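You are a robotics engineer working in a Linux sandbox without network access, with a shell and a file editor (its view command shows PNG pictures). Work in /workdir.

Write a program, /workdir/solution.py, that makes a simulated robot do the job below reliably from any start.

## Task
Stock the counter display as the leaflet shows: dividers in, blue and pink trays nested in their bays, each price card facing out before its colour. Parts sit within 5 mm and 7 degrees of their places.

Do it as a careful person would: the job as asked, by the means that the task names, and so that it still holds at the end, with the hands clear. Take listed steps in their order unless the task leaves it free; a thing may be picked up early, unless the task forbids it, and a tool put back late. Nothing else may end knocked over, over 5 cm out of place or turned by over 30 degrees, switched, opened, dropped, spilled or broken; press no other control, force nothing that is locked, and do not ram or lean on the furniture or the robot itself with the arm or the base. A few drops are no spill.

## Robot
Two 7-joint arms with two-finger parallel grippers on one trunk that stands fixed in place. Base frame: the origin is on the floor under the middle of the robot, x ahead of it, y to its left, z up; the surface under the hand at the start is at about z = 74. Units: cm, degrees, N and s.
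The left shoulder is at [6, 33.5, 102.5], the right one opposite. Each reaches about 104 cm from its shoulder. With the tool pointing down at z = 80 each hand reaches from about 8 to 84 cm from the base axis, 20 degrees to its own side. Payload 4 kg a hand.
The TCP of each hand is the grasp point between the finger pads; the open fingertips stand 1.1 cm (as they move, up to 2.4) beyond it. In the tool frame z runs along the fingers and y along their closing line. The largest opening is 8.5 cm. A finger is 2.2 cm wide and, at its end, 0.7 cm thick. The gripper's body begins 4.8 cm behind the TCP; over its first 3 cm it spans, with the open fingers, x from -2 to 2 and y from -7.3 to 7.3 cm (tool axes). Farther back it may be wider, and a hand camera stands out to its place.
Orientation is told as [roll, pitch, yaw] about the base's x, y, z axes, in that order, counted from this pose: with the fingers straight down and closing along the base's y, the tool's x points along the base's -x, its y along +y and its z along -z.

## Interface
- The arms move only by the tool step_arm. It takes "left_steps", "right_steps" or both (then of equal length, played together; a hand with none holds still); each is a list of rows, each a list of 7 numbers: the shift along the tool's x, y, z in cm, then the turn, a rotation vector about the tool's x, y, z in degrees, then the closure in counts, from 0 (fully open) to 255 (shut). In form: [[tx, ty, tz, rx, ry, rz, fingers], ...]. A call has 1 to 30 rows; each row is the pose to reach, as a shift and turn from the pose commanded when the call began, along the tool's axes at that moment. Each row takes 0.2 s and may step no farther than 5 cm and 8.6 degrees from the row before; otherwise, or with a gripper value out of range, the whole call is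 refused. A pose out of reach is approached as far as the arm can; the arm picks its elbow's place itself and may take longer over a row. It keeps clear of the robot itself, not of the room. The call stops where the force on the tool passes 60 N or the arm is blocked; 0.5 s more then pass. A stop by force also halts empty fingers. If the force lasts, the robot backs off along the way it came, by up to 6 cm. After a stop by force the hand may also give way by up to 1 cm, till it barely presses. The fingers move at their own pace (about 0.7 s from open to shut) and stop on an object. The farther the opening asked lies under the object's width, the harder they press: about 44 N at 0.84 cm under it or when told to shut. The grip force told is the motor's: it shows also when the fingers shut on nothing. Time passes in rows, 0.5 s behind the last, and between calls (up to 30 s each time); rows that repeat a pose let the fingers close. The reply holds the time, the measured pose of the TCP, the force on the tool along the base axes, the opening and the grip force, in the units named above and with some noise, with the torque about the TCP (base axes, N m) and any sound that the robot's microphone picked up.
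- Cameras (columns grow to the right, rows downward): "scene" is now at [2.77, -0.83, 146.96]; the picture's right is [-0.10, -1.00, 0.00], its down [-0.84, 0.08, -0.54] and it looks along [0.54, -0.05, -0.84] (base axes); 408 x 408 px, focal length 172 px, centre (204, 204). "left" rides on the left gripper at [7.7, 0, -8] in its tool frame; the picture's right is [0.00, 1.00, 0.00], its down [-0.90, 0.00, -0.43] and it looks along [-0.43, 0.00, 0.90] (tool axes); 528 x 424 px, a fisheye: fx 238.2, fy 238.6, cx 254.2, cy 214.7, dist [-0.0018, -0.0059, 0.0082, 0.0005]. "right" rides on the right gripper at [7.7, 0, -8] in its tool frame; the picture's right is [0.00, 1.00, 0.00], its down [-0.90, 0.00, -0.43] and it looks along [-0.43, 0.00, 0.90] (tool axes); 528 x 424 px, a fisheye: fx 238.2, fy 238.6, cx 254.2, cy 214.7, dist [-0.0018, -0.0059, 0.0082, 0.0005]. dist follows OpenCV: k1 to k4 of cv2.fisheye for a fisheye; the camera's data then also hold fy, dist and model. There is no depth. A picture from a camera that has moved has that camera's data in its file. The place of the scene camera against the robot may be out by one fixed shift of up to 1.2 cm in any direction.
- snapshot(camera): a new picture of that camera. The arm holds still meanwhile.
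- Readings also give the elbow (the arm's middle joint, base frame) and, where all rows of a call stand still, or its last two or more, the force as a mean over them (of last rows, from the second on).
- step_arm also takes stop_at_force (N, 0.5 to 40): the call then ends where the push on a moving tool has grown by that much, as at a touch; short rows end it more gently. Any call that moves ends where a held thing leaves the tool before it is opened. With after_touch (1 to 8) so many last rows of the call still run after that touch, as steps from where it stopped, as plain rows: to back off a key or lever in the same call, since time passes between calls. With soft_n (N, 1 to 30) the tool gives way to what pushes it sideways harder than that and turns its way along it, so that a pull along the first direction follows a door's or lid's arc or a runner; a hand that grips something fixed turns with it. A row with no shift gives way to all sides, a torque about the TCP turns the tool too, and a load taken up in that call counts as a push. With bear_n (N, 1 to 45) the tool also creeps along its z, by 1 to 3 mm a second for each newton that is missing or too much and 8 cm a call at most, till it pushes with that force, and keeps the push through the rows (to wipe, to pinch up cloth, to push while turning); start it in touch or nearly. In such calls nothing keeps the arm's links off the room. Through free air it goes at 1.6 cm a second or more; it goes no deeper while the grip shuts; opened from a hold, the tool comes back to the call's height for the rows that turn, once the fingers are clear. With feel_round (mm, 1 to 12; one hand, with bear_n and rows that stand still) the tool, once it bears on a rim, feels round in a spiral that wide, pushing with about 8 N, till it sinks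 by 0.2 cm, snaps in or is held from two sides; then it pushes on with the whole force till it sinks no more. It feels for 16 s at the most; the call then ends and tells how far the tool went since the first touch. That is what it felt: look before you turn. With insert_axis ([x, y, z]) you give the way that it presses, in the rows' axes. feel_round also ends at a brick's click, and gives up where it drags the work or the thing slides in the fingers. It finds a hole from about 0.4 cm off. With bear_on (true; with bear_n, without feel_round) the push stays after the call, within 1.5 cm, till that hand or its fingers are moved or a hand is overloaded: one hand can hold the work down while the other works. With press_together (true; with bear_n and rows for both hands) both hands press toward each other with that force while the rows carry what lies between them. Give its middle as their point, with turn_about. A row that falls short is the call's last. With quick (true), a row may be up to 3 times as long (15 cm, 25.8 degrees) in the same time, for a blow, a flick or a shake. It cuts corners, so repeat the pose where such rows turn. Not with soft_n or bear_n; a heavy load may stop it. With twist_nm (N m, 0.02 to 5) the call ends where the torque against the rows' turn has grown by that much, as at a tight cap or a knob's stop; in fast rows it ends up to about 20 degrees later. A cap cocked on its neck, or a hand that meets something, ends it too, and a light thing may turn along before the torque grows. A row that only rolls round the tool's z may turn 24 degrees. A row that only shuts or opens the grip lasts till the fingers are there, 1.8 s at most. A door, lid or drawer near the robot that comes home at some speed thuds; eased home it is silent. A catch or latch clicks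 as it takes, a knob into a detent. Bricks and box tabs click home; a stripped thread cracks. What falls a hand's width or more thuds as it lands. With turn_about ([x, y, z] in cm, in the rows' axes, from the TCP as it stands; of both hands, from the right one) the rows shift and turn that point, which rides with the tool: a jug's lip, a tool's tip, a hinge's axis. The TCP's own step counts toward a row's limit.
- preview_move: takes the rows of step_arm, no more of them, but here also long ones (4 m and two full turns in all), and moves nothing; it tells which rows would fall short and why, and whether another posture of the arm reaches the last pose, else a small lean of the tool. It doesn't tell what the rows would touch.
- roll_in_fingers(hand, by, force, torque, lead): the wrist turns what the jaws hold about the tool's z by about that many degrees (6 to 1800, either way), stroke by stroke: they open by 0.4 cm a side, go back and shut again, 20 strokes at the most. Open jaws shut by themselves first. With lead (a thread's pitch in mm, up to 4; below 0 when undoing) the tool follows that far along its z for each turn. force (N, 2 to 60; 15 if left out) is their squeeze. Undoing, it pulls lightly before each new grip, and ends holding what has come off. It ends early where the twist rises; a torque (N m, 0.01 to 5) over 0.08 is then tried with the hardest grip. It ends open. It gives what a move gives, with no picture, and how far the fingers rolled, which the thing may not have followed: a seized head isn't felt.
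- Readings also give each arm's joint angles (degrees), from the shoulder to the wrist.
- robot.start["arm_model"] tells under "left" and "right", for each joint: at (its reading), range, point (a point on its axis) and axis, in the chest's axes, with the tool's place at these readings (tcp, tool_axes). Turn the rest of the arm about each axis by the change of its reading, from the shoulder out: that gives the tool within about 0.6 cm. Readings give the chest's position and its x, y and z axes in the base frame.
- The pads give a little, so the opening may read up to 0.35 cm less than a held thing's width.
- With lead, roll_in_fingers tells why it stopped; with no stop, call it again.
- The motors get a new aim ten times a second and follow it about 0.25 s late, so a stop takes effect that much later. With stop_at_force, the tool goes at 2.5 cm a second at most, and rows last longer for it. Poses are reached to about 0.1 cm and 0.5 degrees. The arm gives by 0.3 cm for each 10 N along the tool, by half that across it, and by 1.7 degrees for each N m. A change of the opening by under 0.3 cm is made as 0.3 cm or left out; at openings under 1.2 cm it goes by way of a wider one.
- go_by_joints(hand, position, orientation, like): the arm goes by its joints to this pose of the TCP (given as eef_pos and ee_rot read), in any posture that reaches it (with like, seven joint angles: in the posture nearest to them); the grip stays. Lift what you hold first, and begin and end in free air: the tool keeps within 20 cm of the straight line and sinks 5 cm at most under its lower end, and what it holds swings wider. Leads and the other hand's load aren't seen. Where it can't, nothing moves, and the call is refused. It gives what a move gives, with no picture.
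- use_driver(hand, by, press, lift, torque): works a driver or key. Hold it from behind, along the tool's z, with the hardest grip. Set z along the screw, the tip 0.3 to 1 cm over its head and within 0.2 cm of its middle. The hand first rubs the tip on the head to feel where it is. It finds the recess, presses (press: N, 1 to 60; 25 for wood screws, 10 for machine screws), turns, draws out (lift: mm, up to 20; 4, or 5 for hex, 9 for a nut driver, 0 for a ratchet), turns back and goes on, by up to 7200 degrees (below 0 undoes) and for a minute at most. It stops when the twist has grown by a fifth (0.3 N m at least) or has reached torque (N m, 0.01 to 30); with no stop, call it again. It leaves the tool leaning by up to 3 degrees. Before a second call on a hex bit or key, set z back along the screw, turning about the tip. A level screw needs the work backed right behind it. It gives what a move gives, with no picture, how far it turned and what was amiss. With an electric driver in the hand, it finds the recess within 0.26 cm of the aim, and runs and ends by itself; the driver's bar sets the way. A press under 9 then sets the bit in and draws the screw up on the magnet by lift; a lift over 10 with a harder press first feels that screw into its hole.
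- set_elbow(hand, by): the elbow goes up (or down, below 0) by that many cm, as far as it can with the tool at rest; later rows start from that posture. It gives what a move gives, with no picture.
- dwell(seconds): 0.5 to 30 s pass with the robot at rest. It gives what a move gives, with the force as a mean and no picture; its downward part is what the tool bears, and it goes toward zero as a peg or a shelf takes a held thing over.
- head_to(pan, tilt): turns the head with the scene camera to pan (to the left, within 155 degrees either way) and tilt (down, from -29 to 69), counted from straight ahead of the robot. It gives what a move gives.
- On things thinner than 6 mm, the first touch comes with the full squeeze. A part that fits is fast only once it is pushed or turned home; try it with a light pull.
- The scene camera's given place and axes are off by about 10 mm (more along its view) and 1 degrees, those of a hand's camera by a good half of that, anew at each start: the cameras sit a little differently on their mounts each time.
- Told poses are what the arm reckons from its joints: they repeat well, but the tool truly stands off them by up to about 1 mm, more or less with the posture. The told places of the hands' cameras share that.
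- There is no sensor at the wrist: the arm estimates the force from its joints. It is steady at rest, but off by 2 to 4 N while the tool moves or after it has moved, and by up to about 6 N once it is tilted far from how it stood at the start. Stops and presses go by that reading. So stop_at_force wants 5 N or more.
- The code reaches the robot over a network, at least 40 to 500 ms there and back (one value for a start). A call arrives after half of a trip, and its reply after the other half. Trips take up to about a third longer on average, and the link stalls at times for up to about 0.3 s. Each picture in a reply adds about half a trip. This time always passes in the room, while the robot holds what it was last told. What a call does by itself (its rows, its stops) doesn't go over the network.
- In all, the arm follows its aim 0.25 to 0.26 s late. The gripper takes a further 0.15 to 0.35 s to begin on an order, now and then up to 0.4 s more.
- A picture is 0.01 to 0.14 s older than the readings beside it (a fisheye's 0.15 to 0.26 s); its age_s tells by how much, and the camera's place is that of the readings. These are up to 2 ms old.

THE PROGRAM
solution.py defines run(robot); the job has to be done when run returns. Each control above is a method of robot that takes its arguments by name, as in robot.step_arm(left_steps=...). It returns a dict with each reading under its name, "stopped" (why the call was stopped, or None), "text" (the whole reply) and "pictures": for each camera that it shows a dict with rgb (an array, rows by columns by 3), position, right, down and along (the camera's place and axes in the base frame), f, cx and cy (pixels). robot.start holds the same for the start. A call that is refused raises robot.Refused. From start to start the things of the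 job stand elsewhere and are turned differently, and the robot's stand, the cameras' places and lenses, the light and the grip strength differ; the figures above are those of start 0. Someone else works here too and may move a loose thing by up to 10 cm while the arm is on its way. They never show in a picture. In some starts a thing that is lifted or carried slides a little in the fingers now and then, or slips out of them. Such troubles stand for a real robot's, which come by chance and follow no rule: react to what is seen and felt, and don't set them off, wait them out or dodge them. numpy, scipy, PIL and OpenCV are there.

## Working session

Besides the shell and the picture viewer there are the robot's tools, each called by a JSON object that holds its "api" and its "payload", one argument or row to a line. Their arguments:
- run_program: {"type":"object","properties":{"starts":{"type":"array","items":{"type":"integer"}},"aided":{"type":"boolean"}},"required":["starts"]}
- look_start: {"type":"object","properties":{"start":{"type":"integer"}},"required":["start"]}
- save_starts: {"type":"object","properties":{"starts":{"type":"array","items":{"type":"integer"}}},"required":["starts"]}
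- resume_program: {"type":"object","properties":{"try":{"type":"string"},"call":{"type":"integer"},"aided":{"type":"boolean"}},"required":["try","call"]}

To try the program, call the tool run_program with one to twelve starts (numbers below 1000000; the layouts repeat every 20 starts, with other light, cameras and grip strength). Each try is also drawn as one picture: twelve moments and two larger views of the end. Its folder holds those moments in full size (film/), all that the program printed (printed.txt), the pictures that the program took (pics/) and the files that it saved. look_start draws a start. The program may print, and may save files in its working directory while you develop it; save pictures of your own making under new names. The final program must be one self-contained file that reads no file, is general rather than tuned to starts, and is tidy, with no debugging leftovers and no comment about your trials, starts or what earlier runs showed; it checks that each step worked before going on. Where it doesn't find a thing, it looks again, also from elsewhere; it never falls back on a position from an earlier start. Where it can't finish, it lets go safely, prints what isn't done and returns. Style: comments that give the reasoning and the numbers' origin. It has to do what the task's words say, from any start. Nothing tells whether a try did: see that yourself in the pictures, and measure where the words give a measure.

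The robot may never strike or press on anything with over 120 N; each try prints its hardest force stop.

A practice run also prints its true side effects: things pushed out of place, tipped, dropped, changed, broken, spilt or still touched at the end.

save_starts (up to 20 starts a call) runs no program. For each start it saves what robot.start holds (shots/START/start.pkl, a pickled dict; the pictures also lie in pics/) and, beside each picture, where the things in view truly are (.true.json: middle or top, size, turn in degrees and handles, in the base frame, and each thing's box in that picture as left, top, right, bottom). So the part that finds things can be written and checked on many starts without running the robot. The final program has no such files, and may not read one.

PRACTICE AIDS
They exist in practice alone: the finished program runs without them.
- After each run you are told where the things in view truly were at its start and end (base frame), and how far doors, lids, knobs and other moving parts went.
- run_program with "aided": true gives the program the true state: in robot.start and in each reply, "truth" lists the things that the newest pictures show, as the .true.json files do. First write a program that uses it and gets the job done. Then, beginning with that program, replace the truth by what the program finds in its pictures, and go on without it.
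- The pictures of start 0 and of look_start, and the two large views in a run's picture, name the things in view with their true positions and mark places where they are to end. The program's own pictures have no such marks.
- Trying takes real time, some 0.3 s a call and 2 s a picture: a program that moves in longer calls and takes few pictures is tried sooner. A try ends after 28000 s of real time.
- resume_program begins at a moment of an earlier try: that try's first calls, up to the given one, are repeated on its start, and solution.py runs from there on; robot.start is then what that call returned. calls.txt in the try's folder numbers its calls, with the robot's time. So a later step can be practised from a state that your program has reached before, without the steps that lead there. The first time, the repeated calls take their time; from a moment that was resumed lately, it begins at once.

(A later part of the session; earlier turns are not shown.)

```bash
cd /workdir && ls && wc -l src/*.py && cat build.sh && cat src/a_geometry.py src/b_vision.py
```

```text
__pycache__
a.txt
b.txt
build.sh
dev.py
fit1.pkl
fit2.pkl
lg.sh
m.sh
mock.py
mont.py
off.py
old
pics
runs
shots
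solution.py
src
start0
t10.py
t11.py
t12.py
t13.py
t14.py
t15.py
t16.py
t17.py
t18.py
t19.py
t20.py
t21.py
t22.py
t23.py
t5.py
t6.py
t7.py
t8.py
t9.py
tail_dev.py
tail_survey.py
truth.py
v
   64 src/a_geometry.py
  262 src/b_vision.py
   81 src/c_models.py
   72 src/d_search.py
  211 src/e_arm.py
  111 src/f_room.py
   88 src/g_parts.py
  187 src/h_survey.py
  119 src/i_plan.py
  208 src/j_job.py
   20 src/z_run.py
 1423 total
#!/bin/bash
# usage: build.sh [dev]  -> solution.py (dev appends the logging tail)
cd /workdir; cat src/[a-z]_*.py ${1:+tail_dev.py} > solution.py; python3 -m py_compile solution.py
import itertools

import cv2
import numpy as np
from numpy.lib.stride_tricks import sliding_window_view
from scipy.ndimage import gaussian_filter1d
from scipy.spatial import ConvexHull
from scipy.spatial.transform import Rotation
from scipy.stats import qmc

inv = np.linalg.inv
norm = np.linalg.norm


# ---------------------------------------------------------------- poses (4 x 4 matrices; cm and degrees)

def pose(xyz=(0, 0, 0), turn=(0, 0, 0)):
    """The pose with this origin and this rotation vector."""
    T = np.eye(4)
    T[:3, :3] = Rotation.from_rotvec(np.asarray(turn, float), degrees=True).as_matrix()
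    T[:3, 3] = xyz
    return T


def flat(x, y, z, yaw=0.0):
    return pose((x, y, z), (0, 0, yaw))


def shifted(T, by):
    """T moved along the base's axes."""
    return pose(by) @ T


def raised(T, height):
    return shifted(T, (0, 0, height))


def six(T):
    """Shift and rotation vector of a pose."""
    return np.r_[T[:3, 3], Rotation.from_matrix(T[:3, :3]).as_rotvec(degrees=True)]


def apply(T, points):
    return np.asarray(points, float) @ T[:3, :3].T + T[:3, 3]


def carried(poses, points):
    """The points at each of the poses (poses x points x 3)."""
    return np.einsum("nij,mj->nmi", poses[:, :3, :3], points) + poses[:, None, :3, 3]


def heading(T):
    return np.degrees(np.arctan2(T[1, 0], T[0, 0]))


def wrap(angle, period=360.0):
    return (angle + period / 2) % period - period / 2


def unit(v):
    return v / (norm(v, axis=-1, keepdims=True) + 1e-12)


DOWN = np.diag([-1.0, 1.0, -1.0, 1.0])      # the tool's axes at orientation [0, 0, 0]


# ---------------------------------------------------------------- models and their fit to pictures

# Colours of level faces in the pictures, averaged over different lights.
TINTS = {"table": (98, 82, 70), "grey": (152, 150, 145), "blue": (116, 160, 177), "pink": (202, 138, 150),
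         "green": (70, 110, 82), "wood": (135, 105, 76)}
UNKNOWN = (np.nan,) * 3      # colour of solids that only hide things


class Solid:
    """A convex, evenly coloured piece of a model."""

    def __init__(self, corners, colour):
        self.corners, self.colour = np.array(corners, float), np.array(colour, float)
        planes = ConvexHull(self.corners).equations
        self.planes = planes[np.unique(planes.round(5) + 0.0, axis=0, return_index=True)[1]]
        self.centre = self.corners.mean(0)
        self.radius = norm(self.corners - self.centre, axis=1).max()

    def edges(self):
        on = abs(self.corners @ self.planes[:, :3].T + self.planes[:, 3]) < 1e-4
        return [self.corners[[i, j]] for i, j in itertools.combinations(range(len(on)), 2) if (on[i] & on[j]).sum() > 1]


def box(xs, ys, zs, colour):
    return Solid(list(itertools.product(xs, ys, zs)), colour)


def edge_samples(solids, spacing):
    """Points spaced along the solids' edges, and the edges' directions there."""
    samples = {}
    for a, b in (edge for solid in solids for edge in solid.edges()):
        count = int(norm(b - a) / spacing + 0.5)
        for k in range(count):
            point = a + (b - a) * (k + 0.5) / count
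            samples[tuple(point.round(2))] = (point, unit(b - a))
    return np.array(list(samples.values())).transpose(1, 0, 2)


class Shape:
    """Solids for matching with pictures, and coarser hulls for keeping clear of things."""

    def __init__(self, solids, spacing, hulls=None):
        self.solids, self.hulls = solids, hulls or solids
        self.points, self.tangents = edge_samples(solids, spacing)
        self.outline = np.vstack([edge_samples(self.hulls, 2.0)[0], *(hull.corners for hull in self.hulls)])


class Body:
    """A shape at a pose."""
    count = itertools.count(1)

    def __init__(self, shape, T, name=""):
        self.shape, self.T, self.name, self.number = shape, T, name, next(Body.count)


def cast(bodies, origin, rays):
    """Distance to the first solid along each ray, its colour there and a number for that face (0 for the table).

    Upright faces get about 60 % of the light.
    """
    depth, face = np.full(len(rays), np.inf), np.zeros(len(rays), int)
    colour = np.full((len(rays), 3), TINTS["table"], float)
    for body in bodies:
        start, local = apply(inv(body.T), origin), rays @ body.T[:3, :3]
        for number, solid in enumerate(body.shape.solids):
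            to = solid.centre - start
            ahead = local @ to
            near = np.flatnonzero((to @ to - ahead ** 2 < solid.radius ** 2) & (ahead > -solid.radius))
            if not len(near):
                continue
            slope = local[near] @ solid.planes[:, :3].T + 1e-12
            t = -(solid.planes[:, :3] @ start + solid.planes[:, 3]) / slope
            entering = np.where(slope < 0, t, -np.inf)
            enter = entering.max(1)
            hit = (enter < np.where(slope > 0, t, np.inf).min(1)) & (enter > 0) & (enter < depth[near])
            up, plane = solid.planes[:, :3] @ body.T[2, :3], entering[hit].argmax(1)
            depth[near[hit]], face[near[hit]] = enter[hit], (body.number * 100 + number) * 100 + plane
            colour[near[hit]] = np.outer(0.6 + 0.4 * up[plane], solid.colour)
    return depth, colour, face


class View:
    """A picture with its camera. `hiding` holds the bodies of the robot that are in its way."""

    def __init__(self, picture, arm=None):
        self.rgb = picture["rgb"].astype(np.float32)
        self.focal = np.array([picture["f"], picture.get("fy", picture["f"])])
        self.centre = np.array([picture["cx"], picture["cy"]])
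        self.lens = picture.get("dist")
        self.told = pose(picture["position"])
        axes = np.array([picture["right"], picture["down"], picture["along"]]).T
        self.told[:3, :3] = Rotation.from_matrix(axes).as_matrix()
        self.arm, self.hiding, self.tints, self.light = arm, [], None, {}
        self.T = self.told @ arm.mount if arm else self.told

    def bent(self, angle):
        return angle * np.polyval([*self.lens[::-1], 1], angle ** 2)

    def project(self, points):
        p = apply(inv(self.T), points)
        off = norm(p[..., :2], axis=-1, keepdims=True) + 1e-12
        angle = np.minimum(np.arctan2(off, p[..., 2:]), 1.4)
        return self.centre + self.focal * p[..., :2] / off * (np.tan(angle) if self.lens is None else self.bent(angle))

    def rays(self, pixels):
        p = (pixels - self.centre) / self.focal
        off = norm(p, axis=-1, keepdims=True) + 1e-12
        angle = np.arctan(off) if self.lens is None else off * off / self.bent(off)
        return np.concatenate([np.sin(angle) * p / off, np.cos(angle)], -1) @ self.T[:3, :3].T

    def shows(self, pixels, margin=3):
        """Which pixels lie in the picture; a fisheye's image circle is 250 px in radius."""
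        inside = ((pixels > margin) & (pixels < np.array(self.rgb.shape[1::-1]) - 1 - margin)).all(-1)
        return inside if self.lens is None else inside & (norm(pixels - self.centre, axis=-1) < 246 - margin)

    def grid(self, step):
        return np.stack(np.meshgrid(*(np.arange(0, n, step) + (step - 1) / 2 for n in self.rgb.shape[1::-1])), -1)

    def learn_light(self, bodies, scene):
        """Notes how bright the larger faces round the bodies are: upright ones vary by a factor of two with the lamps."""
        pixels, near = self.grid(3), np.zeros(self.grid(3).shape[:2], np.uint8)
        for body in bodies:
            outline = self.project(apply(body.T, body.shape.outline)) / 3
            cv2.fillConvexPoly(near, cv2.convexHull(outline.astype(np.int32)), 1)
        near = cv2.dilate(near, np.ones((11, 11))).astype(bool) & self.shows(pixels)
        thin = 1 + near.sum() // 2500
        _, colour, face = cast([*scene, *self.hiding], self.T[:3, 3], self.rays(pixels[near][::thin]))
        ratio = sample(self.rgb, pixels)[near][::thin].sum(1) / colour.sum(1)
        face, ratio = face[np.isfinite(ratio)], ratio[np.isfinite(ratio)]
        self.light = {number: np.clip(np.median(ratio[face == number]) / np.median(ratio), 0.5, 1.6)
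                      for number, count in zip(*np.unique(face, return_counts=True)) if count > 5}

    def colours(self, scene, pixels):
        """The colours that the models predict at these pixels."""
        _, colour, face = cast(scene, self.T[:3, 3], self.rays(pixels.reshape(-1, 2)))
        numbers, which = np.unique(face, return_inverse=True)
        light = np.array([self.light.get(number, 1.0) for number in numbers])[which]
        return (colour * light[:, None]).reshape(*pixels.shape[:-1], 3)


def sample(image, pixels):
    pixels = pixels.astype(np.float32)
    return cv2.remap(image, pixels[..., 0], pixels[..., 1], cv2.INTER_LINEAR, borderMode=cv2.BORDER_REPLICATE)


class Matches:
    """For each edge point of a body that a view should show: how well the picture fits at each shift across the edge.

    The colours across the edge are predicted by casting rays at the models, so close parallel edges (a plate is
    3 px thick) are matched as one pattern. Slopes of colour are compared, which makes the light's level irrelevant.
    """

    def __init__(self, view, body, scene, reach):
        self.view, self.body = view, body
        scene, eye = [body, *(other for other in scene if other is not body), *view.hiding], view.T[:3, 3]
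        points, tangents = apply(body.T, body.shape.points), body.shape.tangents @ body.T[:3, :3].T
        pixels = view.project(points)
        along = (view.project(points + 0.01 * tangents) - pixels) / 0.01
        distance = norm(points - eye, axis=1)
        keep = view.shows(pixels, 6) & (norm(along, axis=1) * distance > 0.3 * view.focal[0])
        keep[keep] = cast(scene, eye, unit(points[keep] - eye))[0] > distance[keep] - 0.05
        self.index = np.flatnonzero(keep)
        points, pixels, along = points[keep], pixels[keep], unit(along[keep])
        across = along[:, ::-1] * [1, -1]

        pitch = 0.5 if reach <= 5 else 1.0                          # px between the samples of a profile
        offsets = (np.arange(-11, 11) + 0.5) * pitch
        model = view.colours(scene, pixels[:, None] + offsets[:, None] * across[:, None])
        keep = norm(np.diff(model, axis=1)[:, 10], axis=1) > 12     # an edge needs contrast, and known colours
        keep &= np.isfinite(model).all((1, 2))
        self.index, self.points = self.index[keep], points[keep]
        pixels, along, across, model = pixels[keep], along[keep], across[keep], model[keep]

        extra = int(reach / pitch)
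        self.shifts = np.arange(-extra, extra + 1) * pitch
        self.score = np.zeros((len(pixels), len(self.shifts)))
        self.gradient = np.stack([((view.project(self.points + 0.01 * axis) - pixels) * across).sum(1) / 0.01
                                  for axis in np.eye(3)], 1)        # px across the edge for each cm
        if not len(pixels):
            return
        offsets = (np.arange(-11 - extra, 11 + extra) + 0.5) * pitch
        line = pixels[:, None] + offsets[:, None] * across[:, None]
        seen = np.mean([sample(view.rgb, line + k * along[:, None]) for k in (-2, -1, 0, 1, 2)], axis=0)
        seen = gaussian_filter1d(np.diff(seen, axis=1), 1.0 if pitch < 1 else 1.5, axis=1)
        model = gaussian_filter1d(np.diff(model, axis=1), 2.0, axis=1, mode="constant")
        window = np.exp(-0.5 * (np.arange(-10, 11) / 4.5) ** 2)
        seen = sliding_window_view(seen, 21, axis=1)
        model_power = np.einsum("nwc,w->n", model ** 2, window)[:, None]
        seen_power = np.einsum("nscw,w->ns", seen ** 2, window)
        floor = 0.02 * model_power + 4.0                            # keeps grain and faint texture from scoring
        self.score = np.einsum("nscw,nwc,w->ns", seen, model, window) / np.sqrt(model_power * (seen_power + floor))

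    def nearest(self, expected, spread):
        """Shift and score of the best peak near the expected shifts."""
        left, middle, right = self.score[:, :-2], self.score[:, 1:-1], self.score[:, 2:]
        peak = (middle >= left) & (middle > right) & (middle > 0.5)
        shifts = self.shifts[1:-1] + (self.shifts[1] - self.shifts[0]) * np.where(
            peak, 0.5 * (right - left) / (2 * middle - left - right + 1e-9), 0)
        merit = peak * middle * np.exp(-0.5 * ((shifts - expected[:, None]) / spread) ** 2)
        best = np.arange(len(merit)), merit.argmax(1)
        return shifts[best], (peak * middle)[best]

    def agreeing(self):
        """Which of the edge points the picture shows where the model has them."""
        shift, score = self.nearest(np.zeros(len(self.score)), 1.5)
        return (abs(shift) < 1.2) & (score > 0.55)


class Free:
    """Six unknowns of a fit: bodies or views shift and turn together by them, in one frame or each in its own.

    sigma (3 x cm, 3 x degrees) says how far that is likely to be.
    """

    def __init__(self, sigma, things, frame=None):
        self.sigma, self.things = np.array(sigma, float), things
        self.frames = [thing.T if frame is None else frame for thing in things]
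        self.value = np.zeros(6)

    def slopes(self, matches):
        for thing, frame in zip(self.things, self.frames):
            if thing is matches.view or thing is matches.body:
                lever = np.cross(matches.points - frame[:3, 3], matches.gradient)
                slopes = np.hstack([matches.gradient @ frame[:3, :3], np.radians(lever @ frame[:3, :3])])
                return slopes if thing is matches.body else -slopes
        return np.zeros((len(matches.points), 6))

    def step(self, by):
        self.value = self.value + by
        for thing, frame in zip(self.things, self.frames):
            thing.T = frame @ pose(by[:3], by[3:]) @ inv(frame) @ thing.T


SPREAD = 2 * qmc.Halton(6, scramble=False).random(25)[1:] - 1       # evenly spread guesses for six unknowns


def fit(views, bodies, scene, unknowns, reaches=(10, 4, 3)):
    """Moves the unknowns till the bodies' edges lie on those in the pictures; each round searches `reach` px."""
    stiffness = np.concatenate([free.sigma for free in unknowns]) ** -2.0
    scene = [*bodies, *(body for body in scene if body not in bodies)]
    for reach in reaches:
        for view in views:
            view.learn_light(bodies[:1], scene)
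        matches = [Matches(view, body, scene, reach) for view in views for body in bodies]
        slopes = [np.hstack([free.slopes(m) for free in unknowns]) for m in matches]
        J, so_far = np.vstack(slopes), np.concatenate([free.value for free in unknowns])
        change = np.zeros(len(so_far))
        for spread in np.geomspace(reach, reach / 4, 6):
            shift, score = np.hstack([m.nearest(s @ change, spread) for m, s in zip(matches, slopes)])
            weight = 2.0 * score ** 4 / (1 + (2 * (shift - J @ change) / spread) ** 2) ** 2 / max(1.0, spread) ** 2
            normal = J.T @ (weight[:, None] * J) + np.diag(stiffness)
            change = np.linalg.solve(normal, J.T @ (weight * shift) - stiffness * so_far)
        for free, by in zip(unknowns, change.reshape(-1, 6)):
            free.step(by)


def agreement(views, body, scene):
    """The share of the body's visible edge points that the pictures confirm, and their number."""
    found = np.concatenate([Matches(view, body, scene, 3).agreeing() for view in views])
    return found.sum() / max(len(found), 8), int(found.sum())
```

```bash
cd /workdir && cat src/c_models.py src/d_search.py
```

```text
# ---------------------------------------------------------------- the things (sizes measured in close-up pictures)

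DECK, RAIL = 2.2, 3.4       # heights of the display's deck and of its slotted rails
SLOTS = (-12.8, 0.0, 12.8)
BAYS = {"blue": 6.4, "pink": -6.4}      # the leaflet has blue on the left, as seen from the front
CHANNEL_X, CHANNEL_FLOOR, CHANNEL_TOP = -10.06, 0.6, 2.76       # where the cards stand
NEST = 0.6                  # rise from one nested tray to the next


def display_shape():
    """Origin under the middle of the deck, x toward the header."""
    wall, rail, channel = (165, 163, 158), (105, 105, 108), (75, 75, 78)
    width = (-14.5, 14.5)
    header = box((9.6, 9.85), width, (0, 10), wall)
    solids = [box((-9.6, 9.6), width, (0, DECK), TINTS["grey"]), box((-9.85, -9.6), width, (0, RAIL), wall), header,
              box((9.58, 9.6), (-14.3, 14.3), (7.1, 9.9), TINTS["green"])]
    ends = [-14.5, *(y + side * 0.35 for y in SLOTS for side in (-1, 1)), 14.5]
    solids += [box(xs, ys, (DECK, RAIL), rail) for xs in ((-9.6, -8.5), (8.5, 9.6)) for ys in zip(ends[::2], ends[1::2])]
    for y in BAYS.values():
        solids.append(box((-10.45, -9.85), (y - 2.5, y + 2.5), (0.2, 1.03), channel))
        for side in (-1, 1):
            solids += [box((-10.3, -9.85), (y + side * 3.13, y + side * 3.31), (0.2, CHANNEL_TOP), channel),
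                       box((-10.45, -10.3), (y + side * 2.5, y + side * 3.31), (0.2, CHANNEL_TOP), channel)]
    return Shape(solids, 0.6, [box((-10.45, 9.85), width, (0, RAIL), wall), header])


def divider_shape():
    """Origin under the middle of the foot, x along the plate."""
    outline = (9.45, 0), (9.45, 4), (9.15, 4.7), (8.45, 5)
    plate = Solid([(side * x, y, z) for side in (-1, 1) for y in (-0.15, 0.15) for x, z in outline], (205, 203, 198))
    return Shape([plate, box((-7.5, 7.5), (-0.9, 0.9), (0, 0.2), (170, 168, 162))], 0.45)


def tray_shape(tint):
    """Origin under the middle of the floor, x along the tray. The walls slope by 28 degrees up to a bead."""
    colour = np.array(TINTS[tint])
    solids = [box((-5.8, 5.8), (-3.36, 3.36), (0, 0.15), colour)]
    ring = [(1, 1), (-1, 1), (-1, -1), (1, -1)]
    for pair in zip(ring, ring[1:] + ring[:1]):
        solids += [Solid([(sx * (x - d), sy * (y - d), z) for sx, sy in pair for d in (0, 0.2)
                          for x, y, z in ((5.8, 3.36, 0), (7.7, 5.2, 3.6))], colour),
                   Solid([(sx * (7.75 - d), sy * (5.25 - d), z) for sx, sy in pair for d in (0, 0.3) for z in (3.4, 3.7)],
                         1.1 * colour)]
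    outline = (5.8, 3.36, 0), (7.8, 5.3, 3.4), (7.8, 5.3, 3.7)
    return Shape(solids, 0.6, [Solid([(sx * x, sy * y, z) for sx, sy in ring for x, y, z in outline], colour)])


def card_shape(tint):
    """Origin in the middle of the lower edge; the printed face looks along -x and is white below a coloured band."""
    body = box((-0.08, 0.08), (-2.85, 2.85), (0, 4.6), 1.1 * np.array(TINTS[tint]))
    return Shape([body, box((-0.09, -0.08), (-2.85, 2.85), (0, 3.24), (235, 235, 232))], 0.25, [body])


def block_shape():
    """The wooden stand of the cards, with two slots across x."""
    wood, width = TINTS["wood"], (-3.75, 3.75)
    ribs = [box((x + side * 0.16, x + side * 1.35), width, (0.8, 2), wood) for x in (-2.5, 2.5) for side in (-1, 1)]
    return Shape([box((-3.85, 3.85), width, (0, 0.8), wood), *ribs], 0.5, [box((-3.85, 3.85), width, (0, 2), wood)])


DISPLAY, BLOCK = display_shape(), block_shape()
LEAFLET = Shape([Solid([(x + d, y, z) for d in (0, 0.3) for y in (-21, 21) for x, z in ((-4, 0), (9.7, 26.4))],
                       (190, 186, 175))], 1.0)      # an A3 board that leans back by 28 degrees
CARTON = Shape([box((-7.5, 7.5), (-15, 9.5), (0, 13), UNKNOWN)], 3.0)       # oversize: it is only placed by its colour
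# The display stands in the middle of a table in a corner of the room; the arms keep inside its right and back edges.
TABLE_FRONT = -27.0
WALLS = Shape([box((-90, 60), (-99, -68), (0, 99), UNKNOWN), box((43, 60), (-99, 99), (0, 99), UNKNOWN)], 50.0)


def gripper_shape(opening):
    """What the gripper hides from its own camera, in the tool frame. The tips draw back as the fingers open."""
    inner, tip = opening / 2, np.interp(opening, (0, 4, 8.5), (2.5, 2.3, 1.3))
    solids = [box((-3.8, 3.8), (-3.8, 3.8), (-9, -6.0), UNKNOWN)]
    for side in (-1, 1):
        pad = [(inner - 0.1, tip), (inner + 0.9, tip), (inner + 1.5, tip - 0.7), (inner + 1.5, tip - 4), (inner - 0.1, tip - 4)]
        links = [(inner, tip - 3.9), (inner + 3.1, tip - 4.1), (7.0, -6.8), (1, -8), (0.5 * inner, tip - 6.5)]
        solids += [Solid([(x, side * y, z) for x in (-half, half) for y, z in outline], UNKNOWN)
                   for outline, half in ((pad, 1.2), (links, 1.5))]
    return Shape(solids, 3.0)


# ---------------------------------------------------------------- finding things by their colour

CELL = 0.4      # cm per cell of the maps of the table
TABLE_AREA = ((12, 108), (-80, 72))


def chroma(rgb):
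    rgb = np.asarray(rgb, np.float32) + 2
    return np.log(rgb[..., [0, 2]] / rgb[..., [1]])


def tint_shares(view):
    """For each tint, how much each pixel has of it; and which pixels count (not the robot's own hand)."""
    pixels = view.grid(4)
    rays = view.rays(pixels.reshape(-1, 2))
    free = view.shows(pixels) & np.isinf(cast(view.hiding, view.T[:3, 3], rays)[0]).reshape(pixels.shape[:2])
    colours = chroma(cv2.GaussianBlur(view.rgb, (0, 0), 0.7))
    # The table is the commonest colour near its usual brown, which tells the colour cast of this picture.
    below = sample(colours, pixels)[free & (rays[:, 2] < -0.5).reshape(free.shape)]
    brown = chroma(TINTS["table"])
    for _ in range(6):
        weight = np.exp(-0.5 * ((below - brown) ** 2).sum(1) / 0.05 ** 2) + 1e-9
        brown = weight @ below / weight.sum()
    colours += chroma(TINTS["table"]) - brown
    nearness = {name: np.exp(-norm(colours - chroma(tint), axis=-1) / 0.03) for name, tint in TINTS.items()}
    total = sum(nearness.values())
    nearness["any"] = total - nearness["table"]
    free = cv2.resize(free.astype(np.float32), view.rgb.shape[1::-1])
    return {name: (free * near / total).astype(np.float32) for name, near in nearness.items()}, free


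def tint_map(views, tint, points):
    """How surely each point lies in a thing of this tint: all views that show the point must show the tint there."""
    share, count = np.zeros(points.shape[:2]), np.zeros(points.shape[:2])
    for view in views:
        view.tints = view.tints or tint_shares(view)
        pixels = view.project(points)
        weight = view.shows(pixels) * unit(view.T[:3, 3] - points)[..., 2] ** 2     # steep views are seldom blocked
        share += weight * sample(view.tints[0][tint], pixels)
        count += weight * sample(view.tints[1], pixels)
    return ((share / (count + 0.05)) ** 3).astype(np.float32)


def candidates(views, patches, table, yaws, area=TABLE_AREA, sides=((1, 0), (0, -1), (0, 1), (-1, 0))):
    """Level poses, best first, at which the patches show their tints and the strips beside them do not.

    A patch is a level rectangle about the thing's origin: (tint, height, half length in x, half length in y).
    """
    xs, ys = (np.arange(*span, CELL) for span in area)
    maps = [tint_map(views, tint, np.stack(np.meshgrid(xs, ys, table + height, indexing="ij"), -1)[:, :, 0])
            for tint, height, *_ in patches]
    best, best_yaw = np.full((len(xs), len(ys)), -1.0), np.zeros((len(xs), len(ys)))
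    for yaw in yaws:
        score = 0
        for tints, (_, _, *halves) in zip(maps, patches):
            size = int((norm(halves) + 2.5) / CELL)
            local = np.stack(np.mgrid[-size:size + 1, -size:size + 1], -1) * CELL @ flat(0, 0, 0, yaw)[:2, :2]

            def mean(middle, extent):
                kernel = np.clip(0.5 + (extent - abs(local - middle)).min(-1) / CELL, 0, 1)
                return cv2.filter2D(tints, -1, kernel / kernel.sum(), borderType=cv2.BORDER_REPLICATE)

            strips = [mean(np.multiply(side, np.add(halves, 1.1)), np.where(side, 0.5, halves)) for side in sides]
            score += mean(0, np.array(halves)) - 0.5 * (np.max(strips, 0) + np.mean(strips, 0))
        best_yaw[score > best] = yaw
        best = np.maximum(best, score)
    best = (best / len(patches)).astype(np.float32)
    peaks = np.argwhere((best == cv2.dilate(best, np.ones((9, 9)))) & (best > 0.08))
    peaks = peaks[np.argsort(-best[tuple(peaks.T)])]
    return [(best[i, j], flat(xs[i], ys[j], table, best_yaw[i, j])) for i, j in peaks]
```

```bash
cd /workdir && cat src/e_arm.py src/f_room.py
```

```text
# ---------------------------------------------------------------- arms

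class Trouble(Exception):
    """A step did not go as planned."""


class NoWay(Trouble):
    """No path to a pose is both clear and within reach; nothing has moved."""


# The hand camera's told place in the tool frame; it looks 25.5 degrees toward the fingers.
CAMERA = pose((7.7, 0, -8)) @ pose(turn=(0, -25.5, 0)) @ pose(turn=(0, 0, 90))
UPPER_ARM, FOREARM, WRIST = 42.1, 31.4, 31.0       # link lengths from the arm model; WRIST is joint 6 to the TCP
SPAN = UPPER_ARM + FOREARM                         # shoulder to wrist of the straight arm
# Paths keep a little inside the joints' ends. Joint 3 also stays under 90 degrees and joint 6 keeps its sign:
# otherwise shoulder or wrist flip over, and the arm is left jammed against its ends.
JOINT_RANGE = np.array([(-150, 150), (-60, 120), (-85, 85), (6, 143), (-165, 165), (8, 115), (-172, 172)]).T


def tool_pose(xyz, yaw, lean=0.0):
    """Tool pose with the fingers down, turned by yaw, then leant so that the camera looks farther ahead."""
    return flat(*xyz, yaw) @ pose(turn=(0, -lean, 0)) @ DOWN


def aimed(target, distance, yaw, lean):
    """Tool pose that puts the target on the camera's axis at this distance."""
    T = tool_pose((0, 0, 0), yaw, lean)
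    return shifted(T, np.asarray(target) - apply(T @ CAMERA, (0, 0, distance)))


def yaw_and_tilt(T):
    """Splits the tool's orientation into a turn about the vertical and a tilt in the turned axes."""
    axis = np.cross([0, 0, -1], T[:3, 2])
    tilt = unit(axis) * np.degrees(np.arctan2(norm(axis), -T[2, 2]))
    yaw = heading(pose(turn=-tilt) @ T @ DOWN)
    return yaw, apply(flat(0, 0, 0, -yaw), tilt)


def line(start, goal, step=3.5, turn_step=8.0, spin=0, bow=(0, 0, 0)):
    """Rows from one pose to another, eased at both ends. A held thing that is level at both ends stays level.

    `spin` adds a full turn about the vertical and `bow` bends the line by that much at its middle.
    """
    (yaw0, tilt0), (yaw1, tilt1) = yaw_and_tilt(start), yaw_and_tilt(goal)
    turn, shift = wrap(yaw1 - yaw0) + spin, goal[:3, 3] - start[:3, 3]
    steps = max((norm(shift) + 4 * norm(bow)) / step, (abs(turn) + norm(tilt1 - tilt0)) / turn_step, 0.1)
    t = np.linspace(0, 1, 1 + int(np.ceil(1.3 * steps)))[1:, None]
    t -= 0.28 * np.sin(2 * np.pi * t) / (2 * np.pi)
    path = np.tile(np.eye(4), (len(t), 1, 1))
    path[:, :3, 3] = start[:3, 3] + t * shift + 4 * t * (1 - t) * bow
    path[:, :3, :3] = (Rotation.from_rotvec((yaw0 + t * turn) * [0, 0, 1], degrees=True)
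                       * Rotation.from_rotvec(tilt0 + t * (tilt1 - tilt0), degrees=True)).as_matrix()
    return path @ DOWN


def hand_spheres(opening):
    """Rows of x, y, z and radius that cover the hand in the tool frame, from the fingertips up to the wrist."""
    inner, tip = opening / 2, np.interp(opening, (0, 4, 8.5), (2.4, 2.2, 1.1))
    finger = [(x, inner + r, tip - back, r) for x in (-0.7, 0.7) for back, r in ((0.35, 0.4), (1.3, 0.65), (2.8, 0.65))]
    side = np.array([*finger, (0, inner + 2.1, tip - 4.9, 1.3), (0, 5.6, -6.6, 1.5), (5, 2.5, -15.5, 3)])
    middle = [(8.3, 0, -9.7, 2.4), (-4.2, 0, -9.9, 2.8), (0, 0, -9, 4), *((0, 0, -z, 4.8) for z in (14, 20, 26, WRIST))]
    return np.vstack([side, side * [1, -1, 1, 1], middle])


class Arm:
    def __init__(self, robot, name):
        self.robot, self.name = robot, name
        self.side = 1 if name == "left" else -1
        self.shoulder = np.array([6.0, 33.5 * self.side, 102.5])
        self.mount = np.eye(4)      # the camera's true place against its told one
        self.asked = 8.5            # the opening sent with each row
        model, chest = robot.start["arm_model"][name], robot.start["chest position"]
        self.zero, self.axes, self.pivots = np.array(model["at"]), unit(np.array(model["axis"])), np.add(model["point"], chest)
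        self.zero_tool = pose(np.add(model["tcp"], chest))
        self.zero_tool[:3, :3] = np.transpose(model["tool_axes"])
        self.twists = np.zeros((7, 4, 4))
        self.twists[:, :3, :3] = np.cross(np.eye(3), self.axes[:, None])
        self.twists[:, :3, 3] = np.cross(self.pivots, self.axes)
        self.read(robot.start)
        self.sent = self.tool       # the pose last commanded, which the rows count from

    def read(self, reply):
        self.tool = pose(reply[self.name + "_eef_pos"])
        self.tool[:3, :3] = Rotation.from_euler("xyz", reply[self.name + "_ee_rot"], degrees=True).as_matrix()
        self.tool = self.tool @ DOWN
        self.opening = reply[self.name + "_opening"]
        self.joints = np.array(reply[self.name + "_joint angles"])
        self.elbow = np.array(reply[self.name + "_elbow"])
        self.stopped = reply.get("stopped")

    def high_elbows(self, poses):
        """The wrist, and the elbow at its highest, for these tool poses."""
        wrist = poses[:, :3, 3] - WRIST * poses[:, :3, 2]
        span = norm(wrist - self.shoulder, axis=1, keepdims=True)
        along = (wrist - self.shoulder) / span
        rise = np.arccos(np.clip((span ** 2 + UPPER_ARM ** 2 - FOREARM ** 2) / (2 * UPPER_ARM * span), -1, 1))
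        up = unit([0, 0, 1] - along[:, 2:] * along)
        return wrist, self.shoulder + UPPER_ARM * (np.cos(rise) * along + np.sin(rise) * up)

    def strain(self, poses):
        """A quick cost that grows as poses near the arm's limits, with a high elbow; infinite if out of reach.

        Joint 4 folds to a span of 25 cm; `bend` is joint 6 and `twist` is joint 7.
        """
        poses = np.asarray(poses)
        wrist, elbow = self.high_elbows(poses)
        x, y, z = np.einsum("nij,ni->jn", poses[:, :3, :3], wrist - elbow)
        span, bend, twist = norm(wrist - self.shoulder, axis=1), *np.degrees(np.arctan2([np.hypot(x, y), abs(y)], [z, x]))
        spare = np.array([SPAN - span.max(), span.min() - 25, (118 - bend.max()) / 5])
        if spare.min() < 0:
            return np.inf
        return (2 / (spare + 0.05)).sum() + max(0, 25 - bend.min()) / 6 + max(0, twist.max() - 145) / 15

    def follow(self, joints, poses):
        """Predicts a path: the joints at its end, the elbow along it and a cost. None if it leaves the joints' range.

        The arm takes the least joint motion that moves the tool as asked; so reckoned, the joints come out within 2 degrees.
        """
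        low, high = np.minimum(JOINT_RANGE[0], joints - 1), np.maximum(JOINT_RANGE[1], joints + 1)
        spare, elbows = np.inf, []
        for T in poses:
            angles = np.radians(joints - self.zero)[:, None, None]
            turns = np.eye(4) + np.sin(angles) * self.twists + (1 - np.cos(angles)) * self.twists @ self.twists
            links = np.array(list(itertools.accumulate(turns, np.matmul)))
            tool = links[-1] @ self.zero_tool
            axes, pivots = (np.einsum("nij,nj->ni", links[:, :3, :3], each) for each in (self.axes, self.pivots))
            J = np.hstack([np.cross(axes, tool[:3, 3] - pivots - links[:, :3, 3]), axes]).T
            error = np.r_[T[:3, 3] - tool[:3, 3], np.cross(tool[:3, :3].T, T[:3, :3].T).sum(0) / 2]
            joints = joints + np.degrees(J.T @ np.linalg.solve(J @ J.T + 1e-6 * np.eye(6), error))
            spare = np.minimum(spare, np.minimum(joints - low, high - joints))
            if spare.min() < 0:
                return None
            elbows.append(pivots[3] + links[3, :3, 3])
        return joints, np.array(elbows), (15 / (spare + 3)).sum()

    def rows(self, poses):
        """The poses as rows. Their rotation vectors run on past half a turn, or the wrist would be wound back."""
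        closure = np.interp(self.asked, (0, 0.8, 1.9, 5.2, 8.5), (255, 230, 200, 100, 0))       # as measured
        rows = [np.zeros(7)]
        for T in poses:
            row = six(inv(self.sent) @ T)
            turns = row[3:] + 360 * np.arange(-2, 3)[:, None] * unit(row[3:])
            rows.append(np.r_[row[:3], turns[norm(turns - rows[-1][3:6], axis=1).argmin()], closure])
        return {self.name + "_steps": np.array(rows[1:]).tolist()}

    def reaches(self, poses):
        """Asks the robot whether the arm would get through these poses, from where it is now."""
        try:
            return "every row is in reach" in self.robot.preview_move(**self.rows(poses))["text"]
        except self.robot.Refused:
            return False

    def drawn_in(self, T, slack=1.7):
        """T, moved toward the shoulder on its level if it is out of reach."""
        out = T[:3, 3] - WRIST * T[:3, 2] - self.shoulder
        excess = max(0.0, norm(out[:2]) - np.sqrt((SPAN - slack) ** 2 - out[2] ** 2))
        return shifted(T, -excess * unit(out * [1, 1, 0]))

    def spheres(self, poses, opening, elbows=None):
        """Centres (poses x spheres x 3) and radii of spheres that cover the hand and the forearm."""
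        hand = hand_spheres(opening)
        wrist, elbow = self.high_elbows(poses)
        forearm = wrist[:, None] + np.linspace(0.2, 1, 5)[:, None] * ((elbow if elbows is None else elbows) - wrist)[:, None]
        return np.hstack([carried(poses, hand[:, :3]), forearm]), np.r_[hand[:, 3], [5.5] * 5]

    def play(self, poses, hold=0, **options):
        """Runs through tool poses, 30 to a call. False if the arm was stopped or fell short."""
        poses = [*poses, *[poses[-1]] * hold]
        for first in range(0, len(poses), 30):
            batch = poses[first:first + 30]
            try:
                reply = self.robot.step_arm(**self.rows(batch), **options)
            except self.robot.Refused as refusal:
                raise Trouble("a move was refused: %s" % refusal)
            self.read(reply)
            if reply["stopped"] or "out of reach" in reply["text"]:
                self.sent = self.tool
                return False
            # The pose reached scatters by 0.7 mm and 0.3 degrees about the commanded one, so small misses count in part.
            miss = six(inv(batch[-1]) @ self.tool)
            self.sent = batch[-1] @ pose(0.3 * miss[:3], 0.3 * miss[3:]) if norm(miss[:3]) < 0.25 else self.tool
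        return True

    def move(self, goal, step=3.5, hold=0, **options):
        return self.play(line(self.sent, goal, step), hold, **options)

    def grip(self, opening):
        self.asked = opening
        self.play([self.sent], hold=3)

    def raise_elbow(self):
        """The elbow drifts sideways from move to move; 0.6 cm under its top it has swung by about 12 degrees."""
        if self.high_elbows(self.tool[None])[1][0, 2] - self.elbow[2] > 0.6:
            try:
                self.read(self.robot.set_elbow(hand=self.name, by=30))
            except self.robot.Refused:
                pass        # ways are planned from the joints as they stand

    def holds(self):
        """The fingers read 0.17 cm on a card, 0.26 on a divider, 0.4 on a tray's rim and 0 on nothing."""
        return self.asked == 0 and 0.07 < self.opening < 0.8

    def gripper(self):
        return Body(gripper_shape(self.opening), self.tool)

    def look(self):
        view = View(self.robot.snapshot(camera=self.name)["pictures"][self.name], self)
        view.hiding = [self.gripper()]
        return view


# ---------------------------------------------------------------- paths that keep clear

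class Way:
    """A path up to a height, across and down again."""

    def __init__(self, arm, start, goal, height, spin, bow):
        above = [arm.drawn_in(raised(T, height - T[2, 3])) if height > T[2, 3] else T for T in (start, goal)]
        self.legs = [(start, above[0], 0, (0, 0, 0))] * (above[0] is not start) + [(*above, spin, bow)]
        self.legs += [(above[1], goal, 0, (0, 0, 0))] * (above[1] is not goal)

    def poses(self, pace=1.0):
        """At pace 1 the rows are 3.5 cm and 8 degrees long, a little within what step_arm allows."""
        return [T for a, b, spin, bow in self.legs for T in line(a, b, 3.5 * pace, 8 * pace, spin, bow)]

    def sketch(self):
        """Few and long rows, for a preview."""
        return self.poses(7)


class Room:
    """The two arms and the things known to be on the table."""

    def __init__(self, robot):
        self.arms = [Arm(robot, "left"), Arm(robot, "right")]
        self.table = 74.0           # refined once the display has been measured
        self.bodies = []

    def other(self, arm):
        return self.arms[arm is self.arms[0]]

    def gaps(self, points, radii, ignore=(), table=True):
        """For each pose's spheres, the least distance to the table and the things on it."""
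        gap = points[..., 2] - (self.table if table else -np.inf)
        for body in self.bodies:
            if body not in ignore:
                local = apply(inv(body.T), points)
                for hull in body.shape.hulls:
                    gap = np.minimum(gap, (local @ hull.planes[:, :3].T + hull.planes[:, 3]).max(-1))
        return (gap - radii).min(1)

    def hand_gaps(self, arm, poses, opening, ignore=(), elbows=None):
        return self.gaps(*arm.spheres(np.asarray(poses), opening, elbows), ignore)

    def arm_gaps(self, arm, poses, other_pose, elbows=None):
        """For each pose, the distance between the two arms, less 2 cm for elbows that have swung."""
        points, radii = arm.spheres(np.asarray(poses), 3.0, elbows)
        others, other_radii = self.other(arm).spheres(other_pose[None], 8.5)
        return (norm(points[:, :, None] - others[0], axis=-1) - radii[:, None] - other_radii).min((1, 2)) - 2

    def ways(self, arm, joints, start, goal, load=None, grasp=None, then=()):
        """Ways within the joints' range that keep 2 cm from everything (less only close to tight ends), the plainest first.

        `grasp` is the pose of the tool in the frame of the load; `then` are poses to go on to in straight lines.
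        """
        opening, held = (max(arm.asked, 2.0), []) if load is None else (0.5, [load])

        def room_at(poses, elbows=None):
            gaps = np.minimum(self.hand_gaps(arm, poses, opening, held, elbows),
                              self.arm_gaps(arm, poses, self.other(arm).tool, elbows))
            for body in held:
                gaps = np.minimum(gaps, self.gaps(carried(poses @ inv(grasp), body.shape.outline), 0, held))
            return gaps

        ends, low = room_at(np.array([start, goal])), min(start[2, 3], goal[2, 3])
        turn = wrap(yaw_and_tilt(goal)[0] - yaw_and_tilt(start)[0])
        onward = [T for a, b in zip([goal, *then], then) for T in line(a, b, 2)]
        # Joint 7 takes most of a turn about the vertical, and the shoulder up to 90 degrees.
        spins = [spin for spin in (0, 360, -360) if abs(joints[6] - arm.side * (turn + spin)) < 265]
        for bow in ((0, 0, 0), (-10, 0, 0), (10, 0, 0), (0, 12 * arm.side, 0), (-20, 0, 0)):
            found = []
            # The lowest clear way and a high one are offered: height changes how the wrist winds.
            for spin, rises in itertools.product(spins, ((0, 2, 4, 6, 9, 13), (18, 24, 30))):
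                for rise in rises:
                    way = Way(arm, start, goal, low + rise, spin, bow)
                    fine = np.array(way.poses(0.6))
                    course = arm.follow(joints, [*fine, *onward])
                    near = [gap - 0.2 + 0.4 * norm(fine[:, :3, 3] - T[:3, 3], axis=1) for gap, T in zip(ends, (start, goal))]
                    if course and (room_at(fine, course[1][:len(fine)]) > np.minimum(2.0, np.minimum(*near))).all():
                        way.joints = course[0]
                        found.append((course[2] + len(fine) / 15 + rise / 6, way))
                        break
            yield from (way for _, way in sorted(found, key=lambda entry: entry[0]))

    def way_to(self, arm, goal, load=None, grasp=None, then=()):
        """The first clear way from here that the robot's own preview confirms."""
        for way in itertools.islice(self.ways(arm, arm.joints, arm.sent, goal, load, grasp, then), 6):
            if arm.reaches(way.sketch()):
                return way
        raise NoWay("no clear way for the %s hand" % arm.name)

    def travel(self, arm, goal, load=None, then=()):
        """Moves along a clear way and rests for two rows, since a picture is up to 0.26 s old.

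        Where a row falls short all the same, a new way is planned from there.
        """
        grasp = None if load is None else inv(load.T) @ arm.tool
        for again in (False, True, True):
            if again or load is None:
                arm.raise_elbow()
            done = arm.play(self.way_to(arm, goal, load, grasp, then).poses(), hold=2)
            if load is not None:
                load.T = arm.tool @ inv(grasp)
                if not arm.holds():
                    raise Trouble("the %s slipped out of the fingers" % load.name)
            if done:
                return
            if arm.stopped:
                break
        raise Trouble("the %s hand did not get through" % arm.name)
```

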